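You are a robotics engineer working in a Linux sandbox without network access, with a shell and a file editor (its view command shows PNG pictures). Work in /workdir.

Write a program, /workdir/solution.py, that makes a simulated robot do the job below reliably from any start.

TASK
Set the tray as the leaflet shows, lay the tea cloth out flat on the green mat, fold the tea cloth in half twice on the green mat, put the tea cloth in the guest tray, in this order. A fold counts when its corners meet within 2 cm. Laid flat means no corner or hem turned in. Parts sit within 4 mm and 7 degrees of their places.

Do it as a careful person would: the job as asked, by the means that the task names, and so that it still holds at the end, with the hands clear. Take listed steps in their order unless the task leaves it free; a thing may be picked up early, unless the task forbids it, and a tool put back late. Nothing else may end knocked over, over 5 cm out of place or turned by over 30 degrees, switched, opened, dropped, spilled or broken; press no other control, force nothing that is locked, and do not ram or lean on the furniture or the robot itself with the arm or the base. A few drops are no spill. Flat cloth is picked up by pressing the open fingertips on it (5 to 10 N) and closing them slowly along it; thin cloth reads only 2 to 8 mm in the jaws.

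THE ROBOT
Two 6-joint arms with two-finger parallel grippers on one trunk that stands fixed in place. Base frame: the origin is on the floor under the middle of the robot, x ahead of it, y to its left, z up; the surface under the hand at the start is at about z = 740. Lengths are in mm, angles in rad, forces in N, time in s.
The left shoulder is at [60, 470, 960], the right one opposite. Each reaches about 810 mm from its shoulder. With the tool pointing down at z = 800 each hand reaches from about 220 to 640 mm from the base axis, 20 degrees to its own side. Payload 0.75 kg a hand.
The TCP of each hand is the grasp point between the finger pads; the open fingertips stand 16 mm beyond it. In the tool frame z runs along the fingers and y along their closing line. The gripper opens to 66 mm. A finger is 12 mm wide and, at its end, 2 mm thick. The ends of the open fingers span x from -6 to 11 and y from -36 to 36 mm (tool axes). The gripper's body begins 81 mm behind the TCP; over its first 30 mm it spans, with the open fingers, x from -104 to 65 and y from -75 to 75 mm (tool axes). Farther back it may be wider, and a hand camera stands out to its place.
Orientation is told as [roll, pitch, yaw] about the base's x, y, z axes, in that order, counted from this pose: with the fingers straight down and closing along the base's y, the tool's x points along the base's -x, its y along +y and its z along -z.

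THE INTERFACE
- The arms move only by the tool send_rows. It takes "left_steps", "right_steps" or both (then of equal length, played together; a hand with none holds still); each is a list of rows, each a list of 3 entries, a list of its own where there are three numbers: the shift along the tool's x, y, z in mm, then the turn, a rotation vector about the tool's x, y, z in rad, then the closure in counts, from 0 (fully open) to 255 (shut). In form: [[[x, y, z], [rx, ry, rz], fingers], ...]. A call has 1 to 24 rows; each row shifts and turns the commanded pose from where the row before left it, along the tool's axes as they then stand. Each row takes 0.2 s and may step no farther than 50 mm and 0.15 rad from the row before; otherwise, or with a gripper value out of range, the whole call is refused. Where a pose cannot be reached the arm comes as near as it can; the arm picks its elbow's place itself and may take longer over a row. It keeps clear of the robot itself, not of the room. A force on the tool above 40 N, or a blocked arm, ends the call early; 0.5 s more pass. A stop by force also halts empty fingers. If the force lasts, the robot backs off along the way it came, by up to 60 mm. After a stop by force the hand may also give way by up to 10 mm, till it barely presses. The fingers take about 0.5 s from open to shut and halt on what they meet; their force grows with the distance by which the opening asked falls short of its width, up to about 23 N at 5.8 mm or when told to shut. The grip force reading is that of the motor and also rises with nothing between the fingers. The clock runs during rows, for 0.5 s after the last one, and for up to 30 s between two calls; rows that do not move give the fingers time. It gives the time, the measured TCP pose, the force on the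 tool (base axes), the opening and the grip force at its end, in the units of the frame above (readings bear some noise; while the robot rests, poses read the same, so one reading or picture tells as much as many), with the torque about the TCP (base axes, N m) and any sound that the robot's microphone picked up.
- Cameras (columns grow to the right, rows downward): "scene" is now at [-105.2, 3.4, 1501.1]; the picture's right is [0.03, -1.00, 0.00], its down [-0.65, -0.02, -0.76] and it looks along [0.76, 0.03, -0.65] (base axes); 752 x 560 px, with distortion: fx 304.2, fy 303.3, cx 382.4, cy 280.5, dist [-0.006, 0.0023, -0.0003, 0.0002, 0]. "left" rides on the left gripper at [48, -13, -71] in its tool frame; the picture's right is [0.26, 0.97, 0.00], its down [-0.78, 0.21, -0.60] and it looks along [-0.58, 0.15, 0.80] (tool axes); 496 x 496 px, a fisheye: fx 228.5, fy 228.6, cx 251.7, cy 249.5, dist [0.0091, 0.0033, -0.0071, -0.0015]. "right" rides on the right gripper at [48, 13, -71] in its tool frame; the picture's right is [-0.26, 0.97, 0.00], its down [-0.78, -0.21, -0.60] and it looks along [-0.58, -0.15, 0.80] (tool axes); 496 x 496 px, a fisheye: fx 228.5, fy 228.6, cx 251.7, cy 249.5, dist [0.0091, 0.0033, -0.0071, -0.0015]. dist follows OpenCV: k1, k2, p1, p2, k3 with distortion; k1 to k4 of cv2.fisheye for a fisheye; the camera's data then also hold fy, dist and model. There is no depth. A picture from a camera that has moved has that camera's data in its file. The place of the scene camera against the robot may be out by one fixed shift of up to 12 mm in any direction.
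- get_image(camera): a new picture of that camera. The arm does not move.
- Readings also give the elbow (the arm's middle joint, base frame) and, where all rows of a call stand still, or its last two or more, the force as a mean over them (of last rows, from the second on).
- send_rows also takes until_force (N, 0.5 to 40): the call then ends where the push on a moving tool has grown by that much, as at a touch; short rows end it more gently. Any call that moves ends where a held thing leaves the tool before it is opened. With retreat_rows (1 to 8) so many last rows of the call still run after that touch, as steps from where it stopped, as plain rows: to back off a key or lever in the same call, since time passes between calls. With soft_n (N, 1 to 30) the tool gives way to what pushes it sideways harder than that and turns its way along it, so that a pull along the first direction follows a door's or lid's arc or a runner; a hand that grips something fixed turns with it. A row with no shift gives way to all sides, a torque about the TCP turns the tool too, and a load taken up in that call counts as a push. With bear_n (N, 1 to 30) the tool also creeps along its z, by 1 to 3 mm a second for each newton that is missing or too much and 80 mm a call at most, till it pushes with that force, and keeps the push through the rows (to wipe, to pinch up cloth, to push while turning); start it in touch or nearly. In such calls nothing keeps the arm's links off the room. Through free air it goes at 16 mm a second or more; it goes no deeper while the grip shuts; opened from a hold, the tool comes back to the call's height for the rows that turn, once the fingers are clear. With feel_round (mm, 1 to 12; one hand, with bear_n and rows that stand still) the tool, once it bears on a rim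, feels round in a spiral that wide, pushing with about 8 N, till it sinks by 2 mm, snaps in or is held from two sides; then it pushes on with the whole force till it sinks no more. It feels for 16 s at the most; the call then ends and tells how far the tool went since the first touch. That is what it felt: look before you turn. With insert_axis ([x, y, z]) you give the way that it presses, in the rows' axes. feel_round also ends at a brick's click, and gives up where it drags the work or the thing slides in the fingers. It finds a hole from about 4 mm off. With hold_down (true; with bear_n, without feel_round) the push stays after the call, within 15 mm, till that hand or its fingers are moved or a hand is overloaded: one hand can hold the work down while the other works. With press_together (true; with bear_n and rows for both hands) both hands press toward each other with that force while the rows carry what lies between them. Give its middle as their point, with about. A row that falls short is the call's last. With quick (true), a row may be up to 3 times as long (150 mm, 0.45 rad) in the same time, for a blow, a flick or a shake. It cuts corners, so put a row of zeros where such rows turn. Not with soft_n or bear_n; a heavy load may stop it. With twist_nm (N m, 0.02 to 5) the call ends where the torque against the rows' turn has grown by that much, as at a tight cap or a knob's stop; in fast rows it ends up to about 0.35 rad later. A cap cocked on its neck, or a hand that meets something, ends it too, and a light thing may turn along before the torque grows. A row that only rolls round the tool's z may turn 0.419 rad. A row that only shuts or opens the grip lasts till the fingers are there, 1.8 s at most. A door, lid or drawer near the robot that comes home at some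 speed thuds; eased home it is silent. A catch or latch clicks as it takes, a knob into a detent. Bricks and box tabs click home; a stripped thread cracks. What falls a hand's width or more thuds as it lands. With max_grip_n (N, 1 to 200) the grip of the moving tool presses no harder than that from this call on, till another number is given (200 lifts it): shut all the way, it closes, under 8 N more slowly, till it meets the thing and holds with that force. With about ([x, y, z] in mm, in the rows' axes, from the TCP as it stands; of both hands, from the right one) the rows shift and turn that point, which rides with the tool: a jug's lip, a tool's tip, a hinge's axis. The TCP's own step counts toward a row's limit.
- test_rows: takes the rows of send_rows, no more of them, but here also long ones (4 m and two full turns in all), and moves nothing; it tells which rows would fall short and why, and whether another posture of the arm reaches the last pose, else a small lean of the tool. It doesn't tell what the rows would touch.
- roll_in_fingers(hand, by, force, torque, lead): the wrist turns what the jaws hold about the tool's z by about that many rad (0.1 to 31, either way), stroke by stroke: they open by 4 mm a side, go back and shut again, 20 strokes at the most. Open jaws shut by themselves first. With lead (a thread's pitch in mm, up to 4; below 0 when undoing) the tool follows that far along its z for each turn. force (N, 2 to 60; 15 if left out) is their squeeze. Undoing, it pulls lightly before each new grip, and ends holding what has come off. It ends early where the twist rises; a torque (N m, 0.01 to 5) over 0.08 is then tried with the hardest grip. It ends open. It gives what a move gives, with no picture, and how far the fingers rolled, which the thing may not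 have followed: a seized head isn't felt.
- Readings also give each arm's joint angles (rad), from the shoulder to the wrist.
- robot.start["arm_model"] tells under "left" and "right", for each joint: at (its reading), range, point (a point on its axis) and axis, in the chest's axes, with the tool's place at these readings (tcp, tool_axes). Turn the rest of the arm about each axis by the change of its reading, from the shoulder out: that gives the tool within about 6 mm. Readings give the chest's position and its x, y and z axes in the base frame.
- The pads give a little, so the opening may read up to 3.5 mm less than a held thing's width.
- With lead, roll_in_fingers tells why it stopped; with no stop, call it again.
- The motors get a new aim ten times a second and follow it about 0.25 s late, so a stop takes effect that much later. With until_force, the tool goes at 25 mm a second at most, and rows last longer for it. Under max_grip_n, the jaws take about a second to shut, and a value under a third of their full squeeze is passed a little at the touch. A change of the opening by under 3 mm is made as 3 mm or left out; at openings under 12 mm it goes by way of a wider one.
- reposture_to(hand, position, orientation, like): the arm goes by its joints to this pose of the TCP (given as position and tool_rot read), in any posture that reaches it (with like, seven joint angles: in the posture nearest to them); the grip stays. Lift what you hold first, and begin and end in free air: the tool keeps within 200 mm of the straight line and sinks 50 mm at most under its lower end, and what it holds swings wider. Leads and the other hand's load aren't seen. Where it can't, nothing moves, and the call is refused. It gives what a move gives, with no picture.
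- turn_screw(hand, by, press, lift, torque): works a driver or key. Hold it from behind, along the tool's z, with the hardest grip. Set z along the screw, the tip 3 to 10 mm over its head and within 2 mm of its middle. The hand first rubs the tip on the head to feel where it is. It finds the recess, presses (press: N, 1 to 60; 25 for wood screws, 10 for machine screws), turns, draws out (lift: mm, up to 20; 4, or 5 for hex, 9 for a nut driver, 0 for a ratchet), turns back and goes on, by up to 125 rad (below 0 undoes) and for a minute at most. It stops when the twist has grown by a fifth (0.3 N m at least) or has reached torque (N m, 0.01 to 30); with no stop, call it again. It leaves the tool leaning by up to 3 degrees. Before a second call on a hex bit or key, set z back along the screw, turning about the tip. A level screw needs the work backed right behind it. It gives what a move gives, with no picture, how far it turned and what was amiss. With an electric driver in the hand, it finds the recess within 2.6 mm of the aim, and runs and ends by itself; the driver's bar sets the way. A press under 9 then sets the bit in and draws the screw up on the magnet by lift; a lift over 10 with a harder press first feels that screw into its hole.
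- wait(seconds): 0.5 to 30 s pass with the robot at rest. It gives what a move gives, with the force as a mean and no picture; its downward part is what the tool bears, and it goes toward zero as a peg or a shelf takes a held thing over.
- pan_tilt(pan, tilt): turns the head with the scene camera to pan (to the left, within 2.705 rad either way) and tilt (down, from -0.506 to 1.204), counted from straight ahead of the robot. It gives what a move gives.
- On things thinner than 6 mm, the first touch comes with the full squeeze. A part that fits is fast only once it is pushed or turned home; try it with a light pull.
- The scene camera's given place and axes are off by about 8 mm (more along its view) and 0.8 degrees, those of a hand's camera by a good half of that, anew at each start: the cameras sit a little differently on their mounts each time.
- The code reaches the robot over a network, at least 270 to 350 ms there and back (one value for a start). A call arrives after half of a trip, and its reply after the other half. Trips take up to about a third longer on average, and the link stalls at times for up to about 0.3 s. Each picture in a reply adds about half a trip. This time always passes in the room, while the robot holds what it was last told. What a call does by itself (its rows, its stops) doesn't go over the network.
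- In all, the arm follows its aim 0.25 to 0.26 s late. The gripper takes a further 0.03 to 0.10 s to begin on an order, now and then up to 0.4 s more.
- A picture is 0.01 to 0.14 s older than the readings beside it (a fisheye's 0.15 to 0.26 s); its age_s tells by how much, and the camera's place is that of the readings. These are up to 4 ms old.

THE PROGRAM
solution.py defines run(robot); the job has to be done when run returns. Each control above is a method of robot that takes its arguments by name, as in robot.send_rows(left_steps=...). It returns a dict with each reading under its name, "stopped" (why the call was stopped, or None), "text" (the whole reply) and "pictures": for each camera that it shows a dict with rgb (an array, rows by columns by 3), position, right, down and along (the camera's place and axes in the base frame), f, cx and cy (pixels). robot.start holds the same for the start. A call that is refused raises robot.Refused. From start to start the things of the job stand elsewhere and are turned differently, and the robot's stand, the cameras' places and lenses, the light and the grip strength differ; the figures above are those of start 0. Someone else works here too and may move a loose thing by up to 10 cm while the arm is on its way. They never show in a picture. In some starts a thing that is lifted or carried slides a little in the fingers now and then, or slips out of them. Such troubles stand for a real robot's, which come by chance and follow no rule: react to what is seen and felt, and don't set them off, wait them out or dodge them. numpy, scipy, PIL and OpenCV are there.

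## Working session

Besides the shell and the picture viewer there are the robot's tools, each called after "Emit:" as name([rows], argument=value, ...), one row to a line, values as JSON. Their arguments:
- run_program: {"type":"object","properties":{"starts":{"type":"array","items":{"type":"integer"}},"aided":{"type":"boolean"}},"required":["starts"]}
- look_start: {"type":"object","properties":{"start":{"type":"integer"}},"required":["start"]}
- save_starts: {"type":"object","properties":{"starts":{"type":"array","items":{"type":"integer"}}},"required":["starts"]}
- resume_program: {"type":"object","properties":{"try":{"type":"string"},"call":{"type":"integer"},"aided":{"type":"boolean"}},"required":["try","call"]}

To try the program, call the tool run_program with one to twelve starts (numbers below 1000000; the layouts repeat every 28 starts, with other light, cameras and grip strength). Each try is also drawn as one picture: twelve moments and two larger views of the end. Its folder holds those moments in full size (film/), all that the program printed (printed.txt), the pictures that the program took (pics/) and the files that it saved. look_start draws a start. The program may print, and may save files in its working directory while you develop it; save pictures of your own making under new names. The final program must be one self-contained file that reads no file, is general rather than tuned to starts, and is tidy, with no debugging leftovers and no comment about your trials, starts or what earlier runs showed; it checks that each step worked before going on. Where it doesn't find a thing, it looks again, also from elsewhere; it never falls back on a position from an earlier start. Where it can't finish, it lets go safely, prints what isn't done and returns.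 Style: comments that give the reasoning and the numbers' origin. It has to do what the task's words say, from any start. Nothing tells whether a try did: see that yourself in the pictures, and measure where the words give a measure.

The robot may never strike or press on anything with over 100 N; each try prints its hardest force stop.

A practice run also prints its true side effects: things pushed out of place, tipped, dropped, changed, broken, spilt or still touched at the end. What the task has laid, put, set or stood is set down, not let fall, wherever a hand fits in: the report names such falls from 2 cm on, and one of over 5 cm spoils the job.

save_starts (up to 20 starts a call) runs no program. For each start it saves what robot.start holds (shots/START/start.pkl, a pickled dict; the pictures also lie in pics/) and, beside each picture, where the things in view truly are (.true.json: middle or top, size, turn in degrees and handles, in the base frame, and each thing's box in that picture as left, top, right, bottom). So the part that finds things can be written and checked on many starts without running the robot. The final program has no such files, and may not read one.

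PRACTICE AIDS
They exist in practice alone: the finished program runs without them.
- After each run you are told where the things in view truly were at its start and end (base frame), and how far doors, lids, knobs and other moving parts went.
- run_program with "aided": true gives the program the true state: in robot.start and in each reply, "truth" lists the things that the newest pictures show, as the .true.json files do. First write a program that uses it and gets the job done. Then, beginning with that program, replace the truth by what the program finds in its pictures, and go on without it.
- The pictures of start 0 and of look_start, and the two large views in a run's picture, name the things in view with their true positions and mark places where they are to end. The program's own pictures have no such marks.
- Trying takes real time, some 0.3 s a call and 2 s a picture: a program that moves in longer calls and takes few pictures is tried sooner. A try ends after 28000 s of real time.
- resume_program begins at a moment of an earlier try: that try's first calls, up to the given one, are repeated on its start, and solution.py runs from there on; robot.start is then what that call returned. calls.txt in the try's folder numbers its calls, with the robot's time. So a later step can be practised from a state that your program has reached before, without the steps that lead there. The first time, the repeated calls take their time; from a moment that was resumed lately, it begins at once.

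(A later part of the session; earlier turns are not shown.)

```bash
cd /workdir && cat src/50_room.py src/70_seeing_cloth.py && cat devhead.py b.sh exp/e65.py && cat dry.py
```

```text
# --------------------------------------------------------------- obstacles

BASKET_SIZE = np.array([184.0, 204.0])
BASKET_ROUNDING = 25.0
BASKET_TOP = TABLE + 30.0
BASKET_FLOOR = TABLE + 5.0
LEAFLET_TOP = TABLE + 270.0
SPARE = {"basket": 6.0}     # known from the scene camera alone, and light enough to be swept away


# The gripper as boxes in its tool frame, from its silhouettes: the fingers' rails, the block
# on its stalk, the camera, the motor with the wrist.
HAND_BOXES = np.array([[[-38, -77, -112], [30, 77, -64]], [[-116, -30, -138], [-30, 30, -94]],
                       [[28, -28, -112], [66, 28, -55]], [[-42, -42, -235], [46, 42, -110]]]) - TIP
HAND_BODY = np.concatenate([np.stack(np.meshgrid(*(np.linspace(a, b, 2 + int((b - a) / 24)) for a, b in box.T)), -1)
                           .reshape(-1, 3) for box in HAND_BOXES])


def hand_points(opening):
    """Points all over a hand in its tool axes, counted from the fingertips' middle. A finger
    widens from 12 x 2 mm at its end to about 44 x 42 mm at the body."""
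    fingers = [[x - TIP[0], s * (opening / 2 + y), -back] for back in (0, 8, 16, 26, 38, 52, 68, 84)
               for x in (max(-1.5 - 0.38 * back, -22), 3.5, min(8.5 + 0.2 * back, 22))
               for y in (0, 2 + back / 2) for s in (-1, 1)]
    return np.concatenate([HAND_BODY, fingers])


def hands_apart(poses):
    """The gap between the two grippers at these poses."""
    if norm(poses[0][0] - poses[1][0]) > 450:
        return 100.0
    gaps = []
    for (position, axes), (other, other_axes) in (poses, poses[::-1]):
        points = ((position + hand_points(50.0) @ axes.T - other) @ other_axes)[:, None]
        beyond = np.maximum(HAND_BOXES[:, 0] - points, points - HAND_BOXES[:, 1])
        gaps.append((norm(np.maximum(beyond, 0)) + np.minimum(beyond.max(-1), 0)).min())
    return min(*gaps, 100.0)


def beyond_box(points, size, rounding):
    """How far points lie outside a rectangle with rounded corners whose middle is the origin."""
    beyond = abs(points) - size / 2 + rounding
    return norm(np.maximum(beyond, 0)) + np.minimum(beyond.max(-1), 0) - rounding


class Room:
    """What stands on the table, each thing as an upright box with rounded corners."""

    def __init__(self):
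        self.things = {}
        self.put("deck", (-130, 0, 0), (600, 1600), 845.0)     # the robot's own, as the hand cameras show it

    def put(self, name, place, size, top, rounding=0.0):
        self.things[name] = np.array(place, float), np.array(size), top, rounding

    def beside(self, name, points):
        """How far points lie outside a thing, seen from above."""
        if name not in self.things:
            return np.full(np.shape(points)[:-1], np.inf)
        place, size, _, rounding = self.things[name]
        return beyond_box(local(place, points), size, rounding)

    def distance(self, points, skip=()):
        """The least gap between any of the points and any thing."""
        return min((np.maximum(self.beside(name, points) - SPARE.get(name, 0), points[..., 2] - thing[2]).min()
                    for name, thing in self.things.items() if name not in skip), default=np.inf)

    def clearance(self, pose, opening, skip=()):
        """The gap that a hand leaves to the things, and its body to the table."""
        points = pose[0] + hand_points(opening) @ pose[1].T
        return min(self.distance(points, skip), points[:len(HAND_BODY), 2].min() - TABLE)

    def lift(self, points, skip=()):
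        """How far points have to rise to pass 10 mm over all that lies within 12 mm of them."""
        return max(np.where(self.beside(name, points) < 12 + SPARE.get(name, 0), thing[2] + 10 - points[:, 2], 0).max()
                   for name, thing in self.things.items() if name not in skip)

    def find_basket(self, scene, tray):
        """Where a box of its size takes in most bamboo and least table. Cloth counts for nothing:
        it may hide the rim, and what it leaves in doubt stays as it was last seen."""
        plan = Plan(scene, (480, 150), (560, 1000), BASKET_TOP - 6, 2.0)    # its near wall shows as well
        elsewhere = (abs(local(tray, plan.grid)) < TRAY_SIZE / 2 + 30).all(-1) | (self.beside("leaflet", plan.grid) < 0)
        for table in plan.blobs(opened(is_table(plan.image), 5), 20000)[:1]:
            # The floor has bamboo's colour, too.
            elsewhere |= (plan.grid[..., 1] > table[:, 1].max()) | (plan.grid[..., 0] < table[:, 0].min())
        bamboo = opened(is_bamboo(plan.image) & ~elsewhere, 2)
        votes = np.float32(bamboo) - (is_table(plan.image) | is_mat(plan.image) | elsewhere)
        patch = plan.scale * np.moveaxis(np.mgrid[-68:69, -68:69], 0, -1)
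        fits = []
        for yaw in np.arange(0, np.pi, np.pi / 90):
            box = beyond_box(local(np.r_[0, 0, yaw], patch), BASKET_SIZE, BASKET_ROUNDING) < 0
            scores = cv2.filter2D(votes, -1, np.float32(box), borderType=cv2.BORDER_CONSTANT)
            if "basket" in self.things:
                last = self.things["basket"][0]
                scores -= np.minimum(8 * norm(plan.grid - last[:2]) + 600 * abs(wrap(yaw - last[2], np.pi)), 300)
            fits.append((scores.max(), np.r_[plan.grid.reshape(-1, 2)[scores.argmax()], yaw]))
        score, place = max(fits, key=lambda fit: fit[0])
        if score > 300:
            self.put("basket", place, BASKET_SIZE, BASKET_TOP, BASKET_ROUNDING)

    def find_leaflet(self, scene, mat):
        """The leaflet leans back from its foot, which is the near border of the big pale patch."""
        plan = Plan(scene, mat[:2] + [290, 0], (320, 900), TABLE, 2.0)
        for outline in plan.blobs(opened(is_pale(plan.image), 3), 15000)[:1]:
            ys = np.unique(outline[:, 1])
            xs = np.array([outline[outline[:, 1] == y, 0].min() for y in ys])
            half = len(ys) // 2
            slope = np.median((xs[half:2 * half] - xs[:half]) / (ys[half:2 * half] - ys[:half]))
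            foot = np.median(xs - slope * ys)
            ends = np.percentile(ys[abs(xs - slope * ys - foot) < 12], [0, 100])
            place = np.array([foot + slope * ends.mean(), ends.mean(), -np.arctan(slope)])
            self.put("leaflet", np.r_[world(place, [90, 0]), place[2]], (180, np.ptp(ends) + 10), LEAFLET_TOP)


# -------------------------------------------------------- seeing the cloth

CLOTH = 300.0                       # the side of the square tea cloth
STRIPES = np.array([1, 3, 5]) / 6   # where its white stripes meet two of its hems


def cloth_mask(plan):
    """The blue parts and the stripes and sheen between them."""
    blue = opened(is_blue(plan.image), 3)
    beside = cv2.distanceTransform(np.uint8(~blue), cv2.DIST_L2, 3) < 7 / plan.scale
    return opened(closed(closed(blue, int(11 / plan.scale) | 1) | (beside & is_pale(plan.image, -0.17)), int(9 / plan.scale) | 1), 3)


class Corner:
    """A tip of an outline: where it is, its angle, and which way the cloth lies from it."""

    def __init__(self, outline, index):
        self.index, self.point = index, outline[index]
        arms = [outline[(index + s * np.arange(4, 17)) % len(outline)] for s in (-1, 1)]
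        self.back, self.ahead = (unit(arm[-5:].mean(0) - arm[:5].mean(0)) for arm in arms)
        self.angle = (bearing(self.back) - bearing(self.ahead)) % (2 * np.pi)
        self.inward = heading(bearing(self.ahead) + self.angle / 2)
        # Blur rounds a tip off, and a turned-in tip is missing altogether: the gap between
        # the outline and the point where its two edges would meet tells which.
        a, b = (arm.mean(0) for arm in arms)
        along = np.linalg.lstsq(np.stack([self.back, -self.ahead], 1), b - a, rcond=None)[0][0]
        self.tip = a + along * self.back
        self.blunt = norm(outline - self.tip).min()
        if self.blunt > 6:
            self.tip = self.point


class Shape:
    """The cloth's outline on a level plane, counter-clockwise in steps of 2 mm."""
    STEP = 2.0

    def __init__(self, view, outline, z):
        self.view, self.z = view, z
        if cv2.contourArea(np.float32(outline), oriented=True) < 0:
            outline = outline[::-1]
        outline = sum(np.roll(outline, k, 0) for k in range(-2, 3)) / 5
        ring = np.concatenate([outline, outline[:1]])
        run = np.r_[0, np.cumsum(norm(np.diff(ring, axis=0)))]
        self.outline = np.stack([np.interp(np.arange(0, run[-1], self.STEP), run, c) for c in ring.T], 1)
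        self.area = area(self.outline)
        self.place, self.size = box_of(self.outline)
        back, ahead = (np.roll(self.outline, k, 0) - self.outline for k in (11, -11))
        angle = (bearing(back) - bearing(ahead)) % (2 * np.pi)
        sharpest = angle <= np.min([np.roll(angle, k) for k in range(-10, 11)], 0)
        self.corners = [Corner(self.outline, i) for i in np.flatnonzero(sharpest & (angle < 2.45))]
        for corner in self.corners:
            self._judge(corner)

    @classmethod
    def seen(cls, view, centre, size, z=TABLE + 2, scale=1.0, least_area=6000):
        plan = Plan(view, centre, size, z, scale)
        found = plan.blobs(cloth_mask(plan), least_area)
        return cls(view, found[0], z) if found else None

    def depth(self, points):
        """How far inside the outline points lie; negative outside."""
        ring = np.float32(self.outline)
        points = np.asarray(points, float)
        found = [cv2.pointPolygonTest(ring, tuple(p), True) for p in points.reshape(-1, 2)]
        return np.reshape(found, points.shape[:-1])

    def edge(self, first, second):
        """The outline from one corner on to another."""
        count = (second.index - first.index) % len(self.outline)
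        return np.roll(self.outline, -first.index, 0)[:count + 1]

    def _stripes(self, corner, way):
        """How far from a corner white stripes meet the outline, going on (1) or back (-1)."""
        steps = np.arange(9, 50)
        rim = self.outline[(corner.index + way * steps) % len(self.outline)]
        along = unit(np.roll(self.outline, -4, 0) - np.roll(self.outline, 4, 0))
        inward = left_of(along[(corner.index + way * steps) % len(self.outline)])
        red = np.mean([self.view.colours(at(rim + depth * inward, self.z))[:, 0] for depth in (10, 13, 16)], 0)
        # A stripe gives back about three times the red of the blue ground; sheen up to 1.5 times.
        peaks = (red > 1.6 * np.percentile(red, 40)) & (red >= np.roll(red, 1)) & (red >= np.roll(red, -1))
        return norm(rim[peaks] - corner.tip)

    def _judge(self, corner):
        """At a real corner a stripe meets one of the two hems a sixth of the side away, and none
        meets the other. striped says which (1 ahead, -1 back); it is 0 at the end of a fold."""
        corner.striped = 0
        if 0.9 < corner.angle < 2.0:
            ahead, back = self._stripes(corner, 1), self._stripes(corner, -1)
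            for way, these, others in ((1, ahead, back), (-1, back, ahead)):
                if len(these) and (abs(these - STRIPES[0] * CLOTH) < 13).all() and not (others < 75).any():
                    corner.striped = way

    def hem(self, first, second):
        """Whether the outline from one corner to the next could be one whole hem."""
        length = self.STEP * (len(self.edge(first, second)) - 1)
        return 0.8 * CLOTH < length < 1.1 * CLOTH and norm(first.tip - second.tip) > 0.85 * length

    def nearest(self, point, within=np.inf):
        """The corner nearest to a point; None if there is none so near."""
        near = [corner for corner in self.corners if norm(corner.tip - point) < within]
        return min(near, key=lambda corner: norm(corner.tip - point), default=None)

    def outmost(self, way, point, within):
        """The outline's farthest point along `way` among those near point."""
        near = self.outline[norm(self.outline - point) < within]
        if not len(near):
            raise Trouble("the tea cloth is not where it should be")
        return near[np.argmax(near @ way)]

    def inside(self, point, way, depth):
        """The spot on the line through point along `way` where it has entered the cloth by depth."""
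        line = point + np.arange(-40.0, 60.0)[:, None] * way
        return line[np.argmax(self.depth(line) > 0)] + depth * way

    def chords(self, across):
        """Cuts through the outline along `across`, clear of its two sides: their ends, (n, 2, 2)."""
        s, t = self.outline @ across, self.outline @ left_of(across)
        stations = np.linspace(t.min() + 30, t.max() - 30, 12)
        ends = np.array([[s[near].min(), s[near].max()] for near in abs(t - stations[:, None]) < self.STEP])
        return ends[..., None] * across + stations[:, None, None] * left_of(across)

    def square(self):
        """The four corners, counter-clockwise from the near right, if the cloth lies open with
        no more than ripples in it; else None."""
        corners = [self.nearest(point, 60) for point in rectangle(self.place, self.size)]
        if all(corners) and self.area > 0.75 * CLOTH ** 2 and all(
                first.angle < 2.0 and self.hem(first, second) for first, second in zip(corners, corners[1:] + corners)):
            return corners
        return None


def square_place(tips):
    """The place (x, y, yaw) of the square that fits four tips best."""
    centre, model = tips.mean(0), rectangle(np.zeros(3), (1, 1))
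    return np.r_[centre, np.arctan2((left_of(model) * (tips - centre)).sum(), (model * (tips - centre)).sum())]

# ---- dev harness
import pickle as _pk, sys as _sys, time as _time, traceback as _tb, base64 as _b64
np.set_printoptions(precision=1,suppress=True,linewidth=220)
LOG=[]; _OUT=[]
def P(*a):
    _OUT.append('[%d] '%(len(LOG)-1+OFFSET[0])+' '.join(('%.2f'%x if isinstance(x,float) else str(x)) for x in a))
OFFSET=[0]
class Rec:
    def __init__(s,robot): s._r=robot; s.start=robot.start; s.Refused=robot.Refused; LOG.append(('start',None,robot.start))
    def __getattr__(s,n):
        def f(**k):
            r=getattr(s._r,n)(**k); LOG.append((n,k,r))
            if r.get('stopped'): P('STOP',r['stopped'][:110])
            for l in r['text'].split('\n'):
                if 'reach' in l or 'sound' in l or 'short' in l: P('TEXT',l[:160])
            return r
        return f
def truth(name,arms=None):
    for n,k,r in LOG[::-1]:
        for t in r.get('truth') or []:
            if t['name']==name: return t
def tomine(arms,p):
    m=np.array(truth('green mat')['top'],float); p=np.array(p,float)
    return at(world(arms.calibration.value['mat'],p[...,:2]-m[:2]),p[...,2])
SNAP={}
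def snap(arms,**extra):
    d={k:v for k,v in arms.__dict__.items() if k not in('robot','reply','calibration')}
    SNAP[len(LOG)-1+OFFSET[0]]=_pk.dumps((d,arms.calibration.value,dict(extra,gain=arms.calibration.gain))); P('SNAP')
def restore(robot,blob):
    d,v,extra=_pk.loads(_b64.b64decode(blob)); a=Arms.__new__(Arms); a.__dict__.update(d); a.robot=robot
    a.calibration=Calibration(v['mat'],v['tray']); a.calibration.value=v; a.calibration.gain=extra.get('gain',{}); return a,extra
def harness(f):
    def go(robot):
        t=_time.time()
        try: f(Rec(robot))
        except Exception: P(_tb.format_exc())
        finally:
            P('real',_time.time()-t); open('out.txt','w').write('\n'.join(_OUT)+'\n'); _pk.dump(LOG,open('log.pkl','wb')); _pk.dump(SNAP,open('snap.pkl','wb'))
    return go
def cl(A,tag=''):
    A.look('scene'); t=truth('tea cloth'); P('CLOTH',tag,np.array(t['own_corners']).astype(int).tolist(),t['lies_open'],t['top_z'],{k:v for k,v in t.items() if k not in('name','centre','corners','top_z','own_corners','lies_open')}); return tomine(A,t['own_corners'])
def err(A,h,pose,tag=''): p,R=A.pose(h); P(tag,h,'err',p-pose[0],np.degrees(turn_of(R@pose[1].T)),'F',A.force[h],'w',A.opening[h],A.reply[h+'_grasp_force'],A.reply['time'])

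def resume(robot):
    "the snapshot whose left joints are those of robot.start"
    st=robot.start
    if 'left_position' not in st: st=robot.wait(seconds=0.5); OFFSET[1:]=[1]
    a=Arms.__new__(Arms); a.q={}; a.opening={}; a.force={}; a._read(st)
    k=min(BLOBS,key=lambda k:abs(np.array(BLOBS[k][1])-a.q['left']).max()); OFFSET[0]=BLOBS[k][0]; P('RESUME',k)
    A,extra=restore(robot,BLOBS[k][2]); A._read(st); return A,extra
def sides_of(c): c=np.array(c,float)[:,:2]; return norm(c-np.roll(c,-1,0)).round().astype(int).tolist()
def gaps():
    c=np.array(truth('tea cloth')['own_corners'],float); d=[norm(c[i,:2]-c[j,:2]) for i,j in ((0,1),(3,2),(0,3),(1,2),(0,2),(1,3))]
    return np.round(d).astype(int).tolist()
def traced(name):
    def f(self,*a,**k):
        P('>',name,*[x for x in a if isinstance(x,(bool,str,Trouble,np.bool_))],*[{h:c.tip.round().tolist() for h,c in x.items()} for x in a if isinstance(x,dict) and isinstance(list(x.values())[0],Corner)])
        self.last=name; return getattr(Cloth,name)(self,*a,**k)
    return f
class Dev(Cloth):
    last='in'; stop=False
    def survey(J):
        s=Cloth.survey(J); t=truth('tea cloth'); LOG[-1][1]['survey']=J.last[:6]; c=s.square()
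        P('SURVEY',J.last,'t',int(J.arms.reply['time']),'area %.2f'%(s.area/9e4),'lack %.1f'%J.lack_of(s,c) if c else 'box %d %d'%tuple(s.size),t['lies_open'],t['top_z'],np.array(t['own_corners']).astype(int).tolist(),gaps()); snap(J.arms,things=J.room.things)
        if J.arms.reply['time']>globals().get('LIMIT',1e9): raise TimeoutError
        return s
    def bear_down(J,poses,force):
        r=Cloth.bear_down(J,poses,force); A=J.arms
        if J.last[:6] in('first_','second','into_t','out_of'):
            P('press',*[(h[0],'x %.1f y %.1f z %.1f roll %.1f tilt %.0f F %.0f up %.0f'%(*((A.pose(h)[0]-p)@R)[:2],(A.pose(h)[0]-p)[2],np.degrees(A.pose(h)[1][2,1]),np.degrees(np.arccos(-R[2,2])),A.force[h][2],r[h])) for h,(p,R) in poses.items()])
        return r
    def pinch(J,poses,opening,*a,**k):
        if J.last[:6]=='first_':
            C=tomine(J.arms,truth('tea cloth')['own_corners']); P('aim off',[round(float((C[np.argsort(norm(C-p))[:2]].mean(0)-p)@R[:,1]),1) for p,R in poses.values()])
        r=Cloth.pinch(J,poses,opening,*a,**k); P('pinched',[J.arms.opening[h] for h in poses]); return r
    def strip(J,shape):
        J.measured=None; r=Cloth.strip(J,shape); P('strip',r,J.measured)
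        if r is None and J.last in('stroke','first_fold','recover') and J.stop: raise TimeoutError
        return r
    def packet(J,shape):
        J.measured=None; r=Cloth.packet(J,shape); P('packet',r,J.measured,'in tray',local(J.tray,shape.outline).min(0)-COMPARTMENT,local(J.tray,shape.outline).max(0)-COMPARTMENT)
        if r is None or J.last=='into_tray' and not J.in_tray(shape): raise TimeoutError
        return r
    def make_room(J,shape):
        w=J.free_width(); r=Cloth.make_room(J,shape)
        if r: P('> make_room',w,J.room.things['basket'][0]); J.last='room'
        return r
    def pinch_edges(J,poses,inward,th):
        A=J.arms; C=tomine(A,truth('tea cloth')['own_corners']); P('edge aim',[(h[0],((C[np.argsort(norm(C-p))[:2]]-p)@R)[:,:2].round().tolist()) for h,(p,R) in poses.items()])
        r=Cloth.pinch_edges(J,poses,inward,th); C=st(A,'pinched'); h=list(poses)[0]; p,R=A.pose(h); k=np.argsort(norm(C-p))[:2]; P('in hand',((C[k]-p)@R).round().tolist())
        for h in poses: A.look(h); LOG[-1][1]['survey']='edge'
        return r
    def see_foot(J,goal):
        r=Cloth.see_foot(J,goal); LOG[-1][1]['survey']=LOG[-2][1]['survey']='foot'; J.arms.look('scene'); C=tomine(J.arms,truth('tea cloth')['own_corners']); P('foot goal',goal,'seen',r,'%.2f'%r[2],'true',C.round().astype(int).tolist(),gaps()[:4]); return r
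    def stroke(J,lines):
        last=J.last; J.last='stroke'; r=Cloth.stroke(J,lines)
        if r: P('> stroke',{h:(np.round(p[0]).tolist(),np.round(p[-1]-p[0]).tolist()) for h,p in lines.items()})
        return r
    def slip_off(J,hands):
        if J.last[:6]!='first_':
            st(J.arms,'down')
            for h in hands: J.arms.look(h); LOG[-1][1]['survey']='down'
        Cloth.slip_off(J,hands)
for n in ('recover','out_of_basket','draw_out','hang_and_lay','turn_strip','first_fold','second_fold','into_tray'): setattr(Dev,n,traced(n))
def job(A,extra={}):
    room=Room(); room.things.update({k:(p,2*(s+r) if OLD else s,t,r) for k,(p,s,t,r) in extra.get('things',{}).items()}); room.put('tray',A.calibration.value['tray'],TRAY_SIZE,TRAY_TOP); return Dev(A,room)
OLD=False
print=P
def st(A,tag,pics=False):
    A.look('scene'); LOG[-1][1]['survey']=tag; t=truth('tea cloth'); c=tomine(A,t['own_corners']); ps=[A.pose(h)[0] for h in HANDS]
    P(tag,'tips',np.round(ps).astype(int).tolist(),'w',[A.opening[h] for h in HANDS],'C',c.round().astype(int).tolist(),gaps()[:4],t['top_z'])
    if pics: A.look('left'); A.look('right')
    return c
#!/bin/bash
# b.sh eNN 'PARAMS' snaps...
e=$1; p=$2; shift 2; cat exp/common2.py exp/$e.py > /tmp/e.py; ./go.sh /tmp/e.py "$p" "$@" 2>&1 | tail -3; python3 -m pyflakes solution.py 2>/dev/null | grep -i undefined

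@harness
def run(robot):
    A,extra=resume(robot); J=job(A,extra); s=J.survey(); place=J.strip(s)
    for _ in range(3):
        goal=J.turned_place(); P('goal',goal)
        if norm(rectangle(place,STRIP)-rectangle(goal,STRIP)).max()<30: break
        J.turn_strip(place,goal); place=J.strip(J.survey())
    J.second_fold(place); s=J.survey(); J.into_tray(s.place,s.size[1]); s=J.survey(); J.packet(s)
"dry run: fake robot that goes where it is told"
from t21 import *
import time
BASKETS=eval(open('exp/common2.py').read().split('BASKETS=')[1])
import json
def layout(n):
    f=glob.glob(f'shots/{n}/**/*scene.true.json',recursive=True)[0]; T=json.load(open(f)); T=T if isinstance(T,list) else T.get('things',T)
    return {t['name']:t for t in T}
def make(n,base=('085_start14/',113)):
    a,room=arms_at(*base); T=layout(n); m=np.array(T['green mat']['top'][:2],float)
    a.calibration.value=dict(a.calibration.value); a.calibration.value['mat']=np.r_[m,0.]; tr=np.r_[m+[-5,-330],0.]; a.calibration.value['tray']=tr
    room=S.Room(); room.put('tray',tr,S.TRAY_SIZE,S.TRAY_TOP)
    room.put('mug',np.r_[S.world(tr,[103,-50]),0],(60,60),860.,30.); room.put('bowl',np.r_[S.world(tr,[103,50]),0],(60,60),780.,30.)
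    room.put('leaflet',(690+90,m[1],0),(180,432),1010.)
    if 'bamboo basket' in T:
        b=T['bamboo basket']; room.put('basket',np.r_[b['centre'][:2] if 'centre' in b else b['middle'][:2],np.radians(b.get('turn_deg',b.get('turn',-90))+90)],(185,205),770.,25.)
    a.calls=0
    def send(aims,**o):
        a.calls+=1
        for h,s in aims.items():
            a.aim[h],a.closure[h]=s[-1]; q=a.aim[h]; a.q[h]=q+S.sag(h,q); a.opening[h]=3.3 if a.closure[h]==255 else 66*(1-a.closure[h]/255); a.force[h]=np.array([0,0,8.])
        return False
    a._send=send
    return S.Cloth(a,room)
class Fake(S.Shape):
    def _judge(s,c): c.striped=0
def fake(place,size): return Fake(None,np.linspace(S.rectangle(place,size),np.roll(S.rectangle(place,size),-1,0),80,endpoint=False).transpose(1,0,2).reshape(-1,2),742.)
if __name__=='__main__':
  for n in range(28):
    J=make(n); a=J.arms; low,high=J.free_width(); o=[]
    place=np.array([max(335.,J.mat[0]-165)+68,np.clip(45.0,*sorted([min(low+162,(low+high)/2),max(high-162,(low+high)/2)])),0.]); goal=J.turned_place()
    try:
        a.park(); c=a.calls; J.turn_strip(place,goal); o.append(('turn',np.round([a.pose(h)[0][:2] for h in S.HANDS]).tolist())); a.park()
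        a.look=lambda cam:None; S.Shape.seen=classmethod(lambda *x,**k:fake(goal,S.STRIP)); J.see_foot=lambda g:g+[5,0,0]
        so=J.slip_off; J.slip_off=lambda h:(o.append([np.round(a.pose(k)[1][:2,2],2).tolist() for k in h]),so(h))
        J.second_fold(goal); o.append('fold2'); a.park()
        pk=np.array([max(460.,J.mat[0]-25)-70,goal[1],0.05]); S.Shape.seen=classmethod(lambda *x,**k:fake(pk,(155,155))); J.into_tray(pk,155); o.append('tray'); a.park(); o.append(J.make_room(fake(pk,(155,155)))); a.park()
    except S.Trouble as t:
        import traceback; o.append((str(t),[f.name+':%d'%f.lineno for f in traceback.extract_tb(t.__traceback__)[1:]]))
    print(n,J.mat[:2],int(high-low),o[1:] or o)
```

```bash
cd /workdir && ls runs | grep -E '^06[78]' ; ls exp | tail -40; grep -n "scoop" -A12 exp/common2.py | head -120
```

```text
067_start22
068_start22
e30.py
e31.py
e32.py
e33.py
e34.py
e35.py
e36.py
e37.py
e38.py
e39.py
e4.py
e40.py
e41.py
e42.py
e43.py
e44.py
e45.py
e46.py
e47.py
e48.py
e49.py
e5.py
e50.py
e51.py
e52.py
e53.py
e6.py
e60.py
e61.py
e62.py
e63.py
e64.py
e65.py
e7.py
e8.py
e9.py
f1.py
flipA.py
old84.py
old86.py
6:def scoop_axes(yaw,tilt):
7-    "fingers swung toward yaw, closing in that plane; camera on the right of yaw... "
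8-    return tool_axes(yaw-np.pi/2,tilt,yaw)
9:def scoop_pose(xy,z,yaw,tilt,w):
10:    R=scoop_axes(yaw,tilt); up=R[:,1]*np.sign(R[2,1]); return at(xy,z)+up*w/2,R
11-def tp(A,name):
12-    t=truth(name); c=tomine(A,t['centre']); c[2]=t['foot_top_z'][0]; return c,t['tilt'],t['foot_top_z'][1]
13-def ptraced(name):
14-    def f(self,*a,**k):
15-        P('>',name,'t',int(self.arms.reply['time']),*[x.name if isinstance(x,Part) else x for x in a if isinstance(x,(str,Part,Trouble))])
16-        if self.arms.reply['time']>globals().get('LIMIT',1e9): raise TimeoutError
17-        return getattr(Setting,name)(self,*a,**k)
18-    return f
19-_measure=Part.measure
20-def measure(part,view,spot,rise=1.0,lean=0.02):
21-    r=_measure(part,view,spot,rise,lean); LOG[-1][1]['survey']=part.name; LOG[-1][1]['guess']=spot; LOG[-1][1]['mode']=(rise,lean); c,tilt,top=tp(ARMS[0],part.name); c[2]=(c[2]+top-part.height)/2
22-    P('measure',part.name,(rise,lean),'true',c,'tilt',tilt,'guess',spot-c,'seen',r and (r[0]-c,round(np.degrees(r[1]))),part.inliers)
```

```bash
cd /workdir && cat runs/067_start22/out.txt | cut -c1-260; sed -n '/^@harness/,$p' runs/067_start22/solution.py | tail -50; echo ------; cat runs/068_start22/out.txt | cut -c1-260;  sed -n '/^@harness/,$p' runs/068_start22/solution.py | tail -50
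```

```text
[139] RESUME 057_start22:139
[141] SURVEY in t 340 area 0.48 box 155 305 0.52 756.00 [[443, -126, 742], [446, -119, 747], [444, 172, 742], [439, 172, 741]] [8, 5, 298, 291, 298, 291]
[141] SNAP
[142] start [[291, 641, 985], [292, -640, 987]] [31.9, 32.6] [[443, -126, 742], [446, -119, 747], [444, 172, 742], [439, 172, 741]] [8, 5, 298, 291] 756.00
[142] P1 [303.2 -78.4] 22.92
[146] onflange [[305, -83, 746], [290, -640, 986]] [39.8, 32.6] [[443, -126, 742], [446, -119, 747], [444, 172, 742], [439, 172, 741]] [8, 5, 298, 291] 756.00
[149] gripped [[305, -85, 745], [289, -640, 986]] [1.8, 32.6] [[437, -130, 742], [436, -123, 746], [444, 170, 742], [439, 170, 741]] [7, 5, 300, 293] 757.00
[152] ready [[305, -85, 745], [383, -150, 768]] [1.8, 44.4] [[437, -130, 742], [436, -123, 746], [444, 170, 742], [439, 170, 741]] [7, 5, 300, 293] 757.00
[155] lift40 [[311, -81, 778], [383, -149, 767]] [1.8, 44.4] [[435, -130, 742], [434, -124, 747], [444, 170, 742], [439, 170, 741]] [6, 5, 300, 294] 788.00
[158] lift75 [[323, -83, 819], [383, -149, 767]] [1.8, 44.4] [[418, -142, 741], [417, -137, 744], [434, 158, 742], [429, 158, 741]] [5, 5, 300, 295] 829.00
[159] SNAP
[161] under [[324, -83, 821], [382, -99, 757]] [1.8, 44.4] [[411, -138, 747], [415, -131, 749], [433, 157, 742], [428, 157, 741]] [8, 5, 295, 289] 831.00
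[163] SNAP
[166] shut [[325, -83, 823], [380, -97, 756]] [1.8, 2.4] [[409, -121, 761], [418, -112, 770], [431, 156, 742], [426, 156, 741]] [13, 5, 278, 268] 832.00
[168] SNAP
[168] real 100.35
@harness
def run(robot):
    A,x=resume(robot); J=job(A,x); s=J.survey(); C=tc(A,'start')
    held=np.argsort(C[:,1])[:2]; foot=np.argsort(C[:,1])[2:]
    O=C[held].mean(0)[:2]; u=unit(C[foot].mean(0)[:2]-O); v=-left_of(u)
    P1=O-141*v+INS*u
    pl=J.touching("left",P1,bearing(-u),40.,.4); pl=(pl[0]+1*UP,pl[1]); P('P1',P1,np.degrees(np.arccos(-pl[1][2,2])))
    J.come_over({'left':(pl[0]+35*UP,pl[1])},40.); A.move({'left':pl},SLOW); tc(A,'onflange',['left'])
    A.grip(['left'],[0,0]); tc(A,'gripped',['left'])
    look=scoop_pose(O-D*v-40*u,TABLE+12,bearing(u),TILT,W)
    J.come_over({'right':look},W); tc(A,'ready',['right'])
    for z,a in ((40,8),(LIFT,20)):
        A.move({'left':A.swung('left',pl[0]+z*UP+at(a*v,0),pl[1])},SLOW); tc(A,'lift%d'%z,['right'])
    snap(A,things=J.room.things,O=O,u=u,held=held,foot=foot)
    A.move({'right':[scoop_pose(O-D*v-d*u,TABLE+2,bearing(u),TILT,W) for d in (25,-8)]},SLOW); tc(A,'under',HANDS)
    snap(A,things=J.room.things,O=O,u=u,held=held,foot=foot)
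    A.glide(['right'],np.linspace(W,14,5)[1:]); A.grip(['right'],[0,0]); tc(A,'shut',HANDS)
    snap(A,things=J.room.things,O=O,u=u,held=held,foot=foot)
------
[168] RESUME 067_start22:168
[169] start [[325, -83, 824], [381, -96, 756]] [1.8, 2.4] [[409, -121, 761], [418, -112, 770], [431, 156, 742], [426, 156, 741]] [13, 5, 278, 268] 832.00
[174] alone [[453, 150, 903], [385, -99, 786]] [65.8, 2.4] [[414, -122, 794], [421, -107, 805], [430, 153, 742], [425, 153, 741]] [17, 5, 275, 260] 805.00
[178] top [[454, 151, 903], [385, -144, 877]] [65.8, 2.4] [[417, -158, 895], [420, -143, 899], [447, 69, 742], [442, 69, 741]] [15, 5, 228, 214] 899.00
[182] arc0 [[454, 151, 902], [393, 3, 847]] [65.8, 2.4] [[421, -11, 872], [427, 9, 870], [447, 69, 742], [442, 69, 741]] [21, 5, 83, 63] 872.00
[186] arc1 [[454, 151, 902], [397, 39, 791]] [65.8, 2.4] [[421, 24, 819], [428, 43, 819], [447, 69, 742], [442, 69, 741]] [20, 5, 50, 32] 819.00
[190] arc2 [[454, 151, 902], [397, 49, 752]] [65.8, 2.4] [[418, 31, 781], [420, 44, 788], [448, 68, 742], [443, 68, 741]] [13, 5, 45, 37] 788.00
[192] tilt 0.98
[195] free [[454, 151, 901], [377, 47, 813]] [65.8, 24.4] [[434, 78, 762], [444, 89, 742], [448, 69, 742], [443, 69, 741]] [15, 5, 13, 20] 775.00
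[200] SURVEY in t 428 area 0.25 box 162 160 0.26 775.00 [[434, 78, 762], [444, 89, 742], [448, 69, 742], [443, 69, 741]] [15, 5, 13, 20, 17, 20]
[200] SNAP
[200] real 128.92
@harness
def run(robot):
    A,x=resume(robot); J=job(A,x); held,foot=x['held'],x['foot']; C=tc(A,'start')
    H='right'; p,R=A.pose(H)
    def pose(xy,z,tilt): return A.swung(H,at(xy,TABLE+z),scoop_axes(np.pi/2,tilt))
    X=p[0]+5
    A.move({H:pose((X,p[1]-5),45,.6)},SLOW)
    A.grip(['left'],[30.]); J.back_off(['left']); A.move({'left':(np.array([450.,150,900]),tool_axes(-2.,.3))},opening=66); tc(A,'alone',HANDS)
    A.move({H:[pose((X,-125),100,.3),pose((X,-145),TOP,0.)]},10); C=tc(A,'top',HANDS)
    for k,angles in enumerate(((20,40),(55,70),(80,90))):
        f=C[foot].mean(0); end=np.array([f[0]-GX,f[1]-GY]); cy=f[1]-150
        A.move({H:[pose((X+(end[0]-X)*min(1,a/60),cy+(end[1]-cy)*np.sin(np.radians(a))),8+(TOP-8)*np.cos(np.radians(a)),-.6*a/90) for a in angles]},8); C=tc(A,'arc%d'%k,HANDS)
    P('tilt',np.degrees(np.arcsin(A.pose(H)[1][1,2])))
    A.grip([H],[24.]); J.back_off([H]); tc(A,'free',HANDS); J.survey()
```

```bash
cd /workdir && cat exp/common2.py exp/flipA.py; cat src/82_spreading.py
```

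```text
def tc(A,tag,pics=()):
    A.look('scene'); LOG[-1][1]['survey']=tag; t=truth('tea cloth'); C=tomine(A,t['own_corners'])
    P(tag,[A.pose(h)[0].round().astype(int).tolist() for h in HANDS],[A.opening[h] for h in HANDS],C.round().astype(int).tolist(),gaps()[:4],t['top_z'])
    for h in pics: A.look(h)
    return C
def scoop_axes(yaw,tilt):
    "fingers swung toward yaw, closing in that plane; camera on the right of yaw... "
    return tool_axes(yaw-np.pi/2,tilt,yaw)
def scoop_pose(xy,z,yaw,tilt,w):
    R=scoop_axes(yaw,tilt); up=R[:,1]*np.sign(R[2,1]); return at(xy,z)+up*w/2,R
def tp(A,name):
    t=truth(name); c=tomine(A,t['centre']); c[2]=t['foot_top_z'][0]; return c,t['tilt'],t['foot_top_z'][1]
def ptraced(name):
    def f(self,*a,**k):
        P('>',name,'t',int(self.arms.reply['time']),*[x.name if isinstance(x,Part) else x for x in a if isinstance(x,(str,Part,Trouble))])
        if self.arms.reply['time']>globals().get('LIMIT',1e9): raise TimeoutError
        return getattr(Setting,name)(self,*a,**k)
    return f
_measure=Part.measure
def measure(part,view,spot,rise=1.0,lean=0.02):
    r=_measure(part,view,spot,rise,lean); LOG[-1][1]['survey']=part.name; LOG[-1][1]['guess']=spot; LOG[-1][1]['mode']=(rise,lean); c,tilt,top=tp(ARMS[0],part.name); c[2]=(c[2]+top-part.height)/2
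    P('measure',part.name,(rise,lean),'true',c,'tilt',tilt,'guess',spot-c,'seen',r and (r[0]-c,round(np.degrees(r[1]))),part.inliers)
    if FALLBACK and norm(c-spot)<20 and (r is None or (norm(r[0]-c)>(5 if rise>1 else 4) or lean>.1)): return c,np.radians(tilt)
    return r
FALLBACK=True
Part.measure=measure; ARMS=[]
class DevS(Setting):
    def survey(J,part):
        Setting.survey(J,part); P('survey',{p.name:((s-tp(J.arms,p.name)[0]).round().tolist(),tp(J.arms,p.name)[1]) for p,s in J.spots.items()}); snap(J.arms,things=J.room.things,spots={p.name:s for p,s in J.spots.items()},done=[p.name for p in J.done])
    def check_grip(J,hand,part):
        A=J.arms; A.look(hand); p,R=A.pose(hand); c,tilt,top=tp(A,part.name); P('grip',hand,A.opening[hand],'tilt %.2f'%np.arccos(-R[2,2]),'in hand',(c-p)@R,'part',c,tilt); Setting.check_grip(J,hand,part)
    def release(J,hand,part,spot):
        A=J.arms; A.look(hand); c,tilt,top=tp(A,part.name); P('release',hand,'F',A.force[hand],'off',c-spot,tilt,top); Setting.release(J,hand,part,spot)
for n in ('recover','relay','seat','take','carry'): setattr(DevS,n,ptraced(n))
def setting(A,extra={}):
    ARMS[:]=[A]; room=Room(); room.put('tray',A.calibration.value['tray'],TRAY_SIZE,TRAY_TOP); room.things.update(extra.get('things',{})); J=DevS(A,room); byname={p.name:p for p in PARTS}
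    J.spots={byname[n]:s for n,s in extra.get('spots',{}).items()}; J.done=[byname[n] for n in extra.get('done',[])]; return J
def layout(robot):
    c=[t for t in robot.start['truth'] if t['name']=='bamboo basket']
    return min(BASKETS,key=lambda k:norm(np.array(BASKETS[k])-c[0]['centre'][:2])) if c else 7
BASKETS={0:(418,321),1:(386,236),2:(368,294),3:(369,230),4:(385,255),5:(374,207),6:(383,272),8:(382,160),9:(378,328),10:(401,279),11:(394,220),12:(373,202),13:(379,234),14:(394,307),15:(348,253),16:(390,286),17:(387,272),18:(399,380),19:(368,185),20:(394,311),21:(380,235),22:(363,362),23:(356,79),24:(383,172),25:(348,158),26:(367,235),27:(422,222)}
def bothA(A,X,y,z,phi,span=110,dk=10,yaw=0.):
    c=np.array([0,np.cos(phi),-np.sin(phi)]); ps=np.array([X,y,TABLE+z]); pk=ps-[span,0,0]-dk*c; s=phi/np.pi
    t=np.interp(s,(0,.25,.5,.75,1),KT); lean=np.interp(s,(0,.25,.5,.75,1),KL)
    return {'right':A.swung('right',ps,scoop_axes(np.pi/2,np.interp(s,(0,.25,.5,1),ST))),'left':A.swung('left',pk,about_y(-lean)@tool_axes(-np.pi/2+phi*ROLL,t))}


class Spreading(ClothHands):
    """Gets the cloth out of its basket and flat on the mat. Each round looks at how it lies
    and does the one thing that helps most."""
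    nudged = False

    def spread(self, held=()):
        """Returns the flat cloth's outline. held are spots at which it was last held."""
        tried, strokes, lack = [], 0, np.inf
        for _ in range(36):
            shape = self.survey()
            corners = shape.square()
            on_basket = (self.room.beside("basket", shape.outline) < 8).mean()
            try:
                if on_basket < 0.3 and self.make_room(shape):
                    continue
                if corners:
                    before, lack = lack, self.lack_of(shape, corners)
                    # Strokes take out ripples. If they no longer help, only ripples may be left.
                    strokes += 1 if lack < 0.8 * before else 2
                    if lack > 1 and strokes < 10 and self.smooth(shape, corners):
                        continue
                    if lack < 1.6:
                        return shape
                strokes, lack = 0, np.inf
                pair = None if on_basket > 0.3 else self.best_pair(shape, tried, held, hems_only=on_basket > 0.03)
                if pair:
                    held = self.hang_and_lay(*pair)
                elif on_basket > 0.85:
                    self.out_of_basket(shape, tried)
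                else:
                    self.draw_out(shape, tried, on_basket > 0.03)
            except Trouble as trouble:
                self.recover(trouble)
        raise Trouble("the tea cloth would not lie flat")

    def recover(self, trouble):
        """After a slip or a stop: set down what is still held, and free the hands."""
        print("trying again:", trouble)
        poses = {hand: self.arms.pose(hand) for hand in HANDS if self.arms.holds(hand)}
        if len(poses) == 2 or any(point[2] > TABLE + 60 for point, _ in poses.values()):
            with suppress(Trouble):
                self.set_down(poses)
        with suppress(Trouble):
            self.let_go(HANDS)

    def set_down(self, poses):
        """Lower what the hands hold as far as there is room, drawing it toward the mat's middle."""
        middle = np.mean([point for point, _ in poses.values()], 0)
        aside = np.array([self.mat[0] - 60, np.mean(self.free_width())]) - middle[:2]
        for height in np.arange(TABLE + 14, middle[2], 15.0):
            for share in (1.0, 0.5, 0.0):
                low = {hand: self.arms.swung(hand, at(point[:2] + share * aside, height),
                                             tool_axes(yaw_of(axes), CORNER_TILT), most=0.8)
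                       for hand, (point, axes) in poses.items()}
                if all(self.fits(hand, pose, 32.0) for hand, pose in low.items()):
                    with suppress(Crowded):
                        return self.arms.move(low, 14)

    @staticmethod
    def repeats(tried, points):
        """How often these spots have been tried already."""
        return sum(np.shape(old) == np.shape(points) and norm(old - points).max() < 20 for old in tried)

    # ---- onto the mat

    def out_of_basket(self, shape, tried):
        """Draw the cloth onto the mat by the smoother of its two corners on that side."""
        hand = "left"
        over = self.arms.reaching(hand, at(shape.place[:2], BASKET_FLOOR + 5))
        shape = over and self.close_up({hand: over}, 190.0, 340.0)[hand]
        if shape is None:
            raise Trouble("the tea cloth was not found in its basket")
        options = []
        box = rectangle(shape.place, shape.size)
        for corner, before, after in zip(box, np.roll(box, 1, 0), np.roll(box, -1, 0)):
            inward = unit(unit(before - corner) + unit(after - corner))
            spot = corner + 57 * inward
            # Blue hardly tells the stripes from the ground, so its changes are the shadows of folds.
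            patch = corner + 45 * inward + np.mgrid[-12:13:2, -12:13:2].reshape(2, -1).T
            rough = np.log(shape.view.colours(at(patch, shape.z))[:, 2] + 5).std()
            # Facing outward, the hand can tilt toward the mat later.
            pose = at(spot, BASKET_FLOOR), tool_axes(bearing(-inward))
            if self.arms.reaches(hand, pose):
                options.append((rough + (inward[1] < 0) + 2 * self.repeats(tried, spot), pose, inward))
        if not options:
            raise Trouble("the basket is out of reach")
        _, pose, inward = min(options, key=lambda option: option[0])
        tried.append(pose[0][:2])
        if self.pinch({hand: pose}, WIDE_GRIP - 4, lift=45.0):
            raise Trouble("the tea cloth could not be pinched in its basket")
        self.drag(hand, self.mat[:2] + [-20, -20], inward)

    def make_room(self, shape):
        """An empty basket that stands on the mat, and leaves the hands no room beside the cloth,
        is nudged aside from within: once, and by 35 mm only. Returns whether it was."""
        if self.nudged or np.ptp(self.free_width()) > CLOTH + 65:
            return False
        place = self.room.things["basket"][0]
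        way = left_of(heading(wrap(place[2], np.pi / 2)))
        line = place[:2] + np.arange(150.0)[:, None] * way
        # Wall and finger together take up 15 mm.
        touch = line[np.argmax(self.room.beside("basket", line) > 0)] - 15 * way
        start, end = (self.arms.reaching("left", at(touch + ahead * way, TABLE + 16), 0.0) for ahead in (-25, 35))
        if not start or not end or shape.depth(start[0][:2]) > -15:
            return False
        self.nudged = True
        self.come_over({"left": (start[0] + 50 * UP, start[1])}, 0.0)
        self.arms.move({"left": [start, end, (end[0] - at(12 * way, 0.0), end[1])]}, 6)
        self.back_off(["left"])
        return True

    def drag(self, hand, goal, inward):
        """Draw a held corner to goal, or as far as the hand reaches, with the cloth trailing."""
        point, axes = self.arms.pose(hand)
        way = goal - point[:2]
        axes = tool_axes(yaw_of(axes) + np.clip(wrap(bearing(-way) - bearing(inward)), -1.2, 1.2))
        for share in np.arange(1, 0.1, -0.05):
            end = point[:2] + share * way
            path = [self.arms.swung(hand, at(xy, z), axes)
                    for xy, z in ((end - 0.3 * share * way, max(point[2], TABLE + 15)), (end, TABLE + 12))]
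            if all(path) and self.touching(hand, end, yaw_of(axes), 50.0):
                self.arms.move({hand: path}, 12)
                return self.unpinch([hand], 50.0)
        raise Trouble("there is no room to draw the tea cloth out")

    def draw_out(self, shape, tried, from_basket):
        """Draw the cloth by one corner: away from the basket, or else toward the mat's far or near side."""
        options = []
        for corner in shape.corners:
            if from_basket:
                goal = self.mat[:2] + [40, -165]
            else:
                goal = np.array([self.mat[0] + 150 * np.sign(self.mat[0] - shape.place[0]), np.mean(self.free_width())])
            for hand in HANDS:
                for pose in self.corner_poses(hand, shape, corner)[:1]:
                    behind = (shape.place[:2] - corner.tip) @ unit(goal - shape.place[:2])
                    cost = behind + 40 * corner.angle + 0.3 * norm(goal - SHOULDER[hand][:2])
                    options.append((cost + 100 * self.repeats(tried, corner.tip), hand, corner, pose, goal))
        if not options:
            raise Trouble("no corner of the tea cloth is within reach")
        _, hand, corner, pose, goal = min(options, key=lambda option: option[0])
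        tried.append(corner.tip)
        self.pinch_corners({hand: corner}, {hand: pose})
        self.drag(hand, goal, corner.inward)

    # ---- opening it by its own weight

    def best_pair(self, shape, tried, held, hems_only):
        """The two corners most likely to be the ends of one hem, by hand; the pinches there;
        whether the cloth then trails away from the robot; and whether a hem was seen."""
        options = []
        for first in shape.corners:
            for second in shape.corners:
                line = first.tip - second.tip
                # Going counter-clockwise from first to second, the bulk of the cloth lies to the left.
                if norm(line) < 140 or (shape.outline.mean(0) - first.tip) @ left_of(line) > 0:
                    continue
                hem = shape.hem(first, second)
                # The weights are log odds, fitted to pictures of crumpled cloth with known corners.
                merit = sum(0.8 * abs(c.striped) + 1.6 * (c.angle < 1.75) - 0.7 * (c.angle > 2) for c in (first, second))
                merit += 0.7 * hem - max(norm(line) - CLOTH, 0) / 20
                # On a cloth that lies nearly open, a short side ends in a tuck: that has to hang free.
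                merit -= max(CLOTH - 10 - norm(line), 0) / (12 if shape.area > 0.72 * CLOTH ** 2 else 100)
                merit -= max(Shape.STEP * len(shape.edge(first, second)) - CLOTH - 20, 0) / 17
                # Weight opens only the folds that run across the hang, so the next hem is another.
                merit -= 2.5 * all(any(norm(c.tip - spot) < 75 for spot in held) for c in (first, second))
                merit -= 1.5 * self.repeats(tried, np.array([first.tip, second.tip]))
                for away in (True, False):
                    across = unit(line)[1] * (1 if away else -1)
                    if across > -0.3 and (hem or not hems_only):
                        options.append((merit + 0.5 * away + 0.2 * across, first, second, away, hem))
        for _, first, second, away, hem in sorted(options, key=lambda option: -option[0])[:12]:
            corners = dict(zip(HANDS, (first, second) if away else (second, first)))
            lefts, rights = (self.corner_poses(hand, shape, corners[hand]) for hand in HANDS)
            for i, j in sorted(np.ndindex(len(lefts), len(rights)), key=sum):
                poses = {"left": lefts[i], "right": rights[j]}
                if hands_apart([lefts[i], rights[j]]) > 15 \
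                        and self.hanging_route(Pair(self.arms, self.room, poses, upright=True), away, hem):
                    tried.append(np.array([first.tip, second.tip]))
                    return corners, poses, away, hem
        return None

    def hanging_route(self, pair, away, hem, squared=1.0):
        """The stations up into the air and those down onto the mat, or None if out of reach.
        squared is the share of the turn that would bring the hem in line with the mat. The cloth
        is laid the way round that it was picked up; otherwise the held hem tucks in."""
        low, high = self.free_width()
        y = np.clip(0.0, *sorted([min(low + 185, (low + high) / 2), max(high - 185, (low + high) / 2)]))
        turned = squared * wrap(np.pi / 2 - pair.start[3])
        # The pinches sit 27 mm from the hem and gather 40 mm more; an unknown hold may hang longer.
        length = CLOTH - 67 if hem else CLOTH - 30
        middle, way = np.array([self.mat[0], y]), heading(pair.start[3] + turned - np.pi / 2) * (1 if away else -1)
        end = pair.station(middle - 130 * way, TABLE + 12, turned)
        for ahead in np.arange(190.0, 90.0, -15.0):
            start = pair.station(middle + ahead * way, TABLE + length + 60, turned)
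            up = rising(pair.start, np.r_[(start[:2] + end[:2]) / 2, start[2:]])
            down = np.r_[[start], laying(start, end, length)]
            clear = self.room.beside("leaflet", start[:2] + np.array([[0, -150], [0, 150]])).min() > 15
            if clear and pair.paths(np.r_[up, down]):
                return up, down
        return None

    def hang_and_lay(self, corners, poses, away, hem):
        """Lift the cloth by two corners, so that it falls open, and lay it down again. Returns where they lie."""
        insets = self.pinch_corners(corners, poses)
        pair = Pair(self.arms, self.room, {hand: self.arms.pose(hand) for hand in HANDS}, upright=True)
        route = next(filter(None, (self.hanging_route(pair, away, hem, squared) for squared in (1.0, 0.8, 0.6))), None)
        if route is None:
            raise Trouble("the tea cloth can't be lifted from where it is held")
        up, down = route
        pair.go(up, STEADY)
        # Each pinch has gathered the hem as far as its inner fingertip.
        taut = CLOTH - (sum(insets.values()) + CORNER_GRIP) / np.sqrt(2) if hem else 340.0
        for span in np.arange(taut, pair.start[4] + 5, -15.0):
            if pair.paths([np.r_[station[:4], span] for station in np.r_[up[-1:], down]]):
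                pair.go([np.r_[up[-1, :4], span]], 5, until_force=7.0)
                down[:, 4] = np.clip(norm(self.arms.pose("left")[0] - self.arms.pose("right")[0]), pair.start[4], span)
                break
        pair.go(down[:2], 14)
        self.arms.grip(HANDS, [0] * 4)      # the swinging dies away
        pair.go(down[2:], 12)
        spots = [self.arms.pose(hand)[0][:2] for hand in HANDS]
        self.unpinch(HANDS, 50.0)
        return spots

    # ---- smoothing

    def goal_of(self, tips):
        """The place nearest to the present one at which the whole square is on the mat."""
        place = square_place(tips)
        low, high = self.free_width()
        most = np.clip((high - low - CLOTH - 16) / CLOTH, 0.0, 0.12)
        yaw = self.mat[2] + np.clip(place[2] - self.mat[2], -most, most)
        half = CLOTH / 2 * (1 + abs(yaw - self.mat[2])) + 14
        room = max(MAT_SIZE[0] / 2 - half, 0), max((high - low) / 2 - half, 0)
        middle = np.array([self.mat[0], (low + high) / 2])
        return np.r_[middle + np.clip(place[:2] - middle, np.negative(room), room), yaw]

    def lack_of(self, shape, corners):
        """Below 1 if the cloth lies flat on the mat. Flat, the outline measures 97 % of the
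        square, and its tips come within 8 mm of the square's; a turned-in hem takes 7 % or more."""
        tips = np.array([corner.tip for corner in corners])
        askew = norm(tips - rectangle(square_place(tips), (CLOTH, CLOTH))).max()
        astray = norm(rectangle(square_place(tips), (CLOTH, CLOTH)) - rectangle(self.goal_of(tips), (CLOTH, CLOTH))).max()
        blunt = max(corner.blunt for corner in corners)
        return max(askew / 8, astray / 11, (0.975 - shape.area / CLOTH ** 2) / 0.025, (blunt - 4) / 5)

    def smooth(self, shape, corners):
        """Stroke two spots on the outline outward to where they belong. Returns whether that could be done."""
        tips = np.array([corner.tip for corner in corners])
        goal = self.goal_of(tips)
        shift = goal[:2] - tips.mean(0)
        outward = unit(rectangle(goal, (1, 1)) - goal[:2])
        ways = rectangle(goal, (CLOTH, CLOTH)) - tips
        # Cloth can be pulled but not pushed, and the soft joints give 4 mm.
        ways += outward * (4 + np.maximum(-(ways * outward).sum(1, keepdims=True), 0))
        starts = np.array([shape.inside(tip, -way, 20.0) for tip, way in zip(tips, outward)])
        options = []
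        for left, right in ((3, 1), (2, 0), (3, 0), (2, 1)):
            diagonal = abs(left - right) == 2
            merit = norm(ways[[left, right]]).sum() * (1 if diagonal else 0.7)
            options.append((merit, {"left": (starts[left], ways[left]), "right": (starts[right], ways[right])}))
        for across in heading(square_place(tips)[2] + np.array([0, np.pi / 2])):
            # A ripple that runs out at two sides draws them in; it is pulled out where that shows most.
            ends = min(shape.chords(across), key=lambda ends: norm(ends[1] - ends[0]))
            lack = CLOTH - 3 - norm(ends[1] - ends[0])
            pulls = [(end - 20 * s * across, s * (lack / 2 + 4) * across) for end, s in zip(ends, (-1, 1))]
            options += [(lack + 4, dict(zip(HANDS, order))) for order in (pulls[::-1], pulls)]
        if norm(shift) > 20:
            # It has to move as a whole: by the middle of the hem that goes ahead.
            middles = (tips + np.roll(tips, -1, 0)) / 2
            middle = middles[np.argmax(middles @ shift)]
            start = shape.inside(middle, unit(tips.mean(0) - middle), 20.0)
            options += [(3 * norm(shift) + SIDE[hand] * start[1] / 100, {hand: (start, 1.1 * shift)}) for hand in HANDS]
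        return any(self.stroke({hand: [start, start + way] for hand, (start, way) in strokes.items()})
                   for _, strokes in sorted(options, key=lambda option: -option[0]))
```

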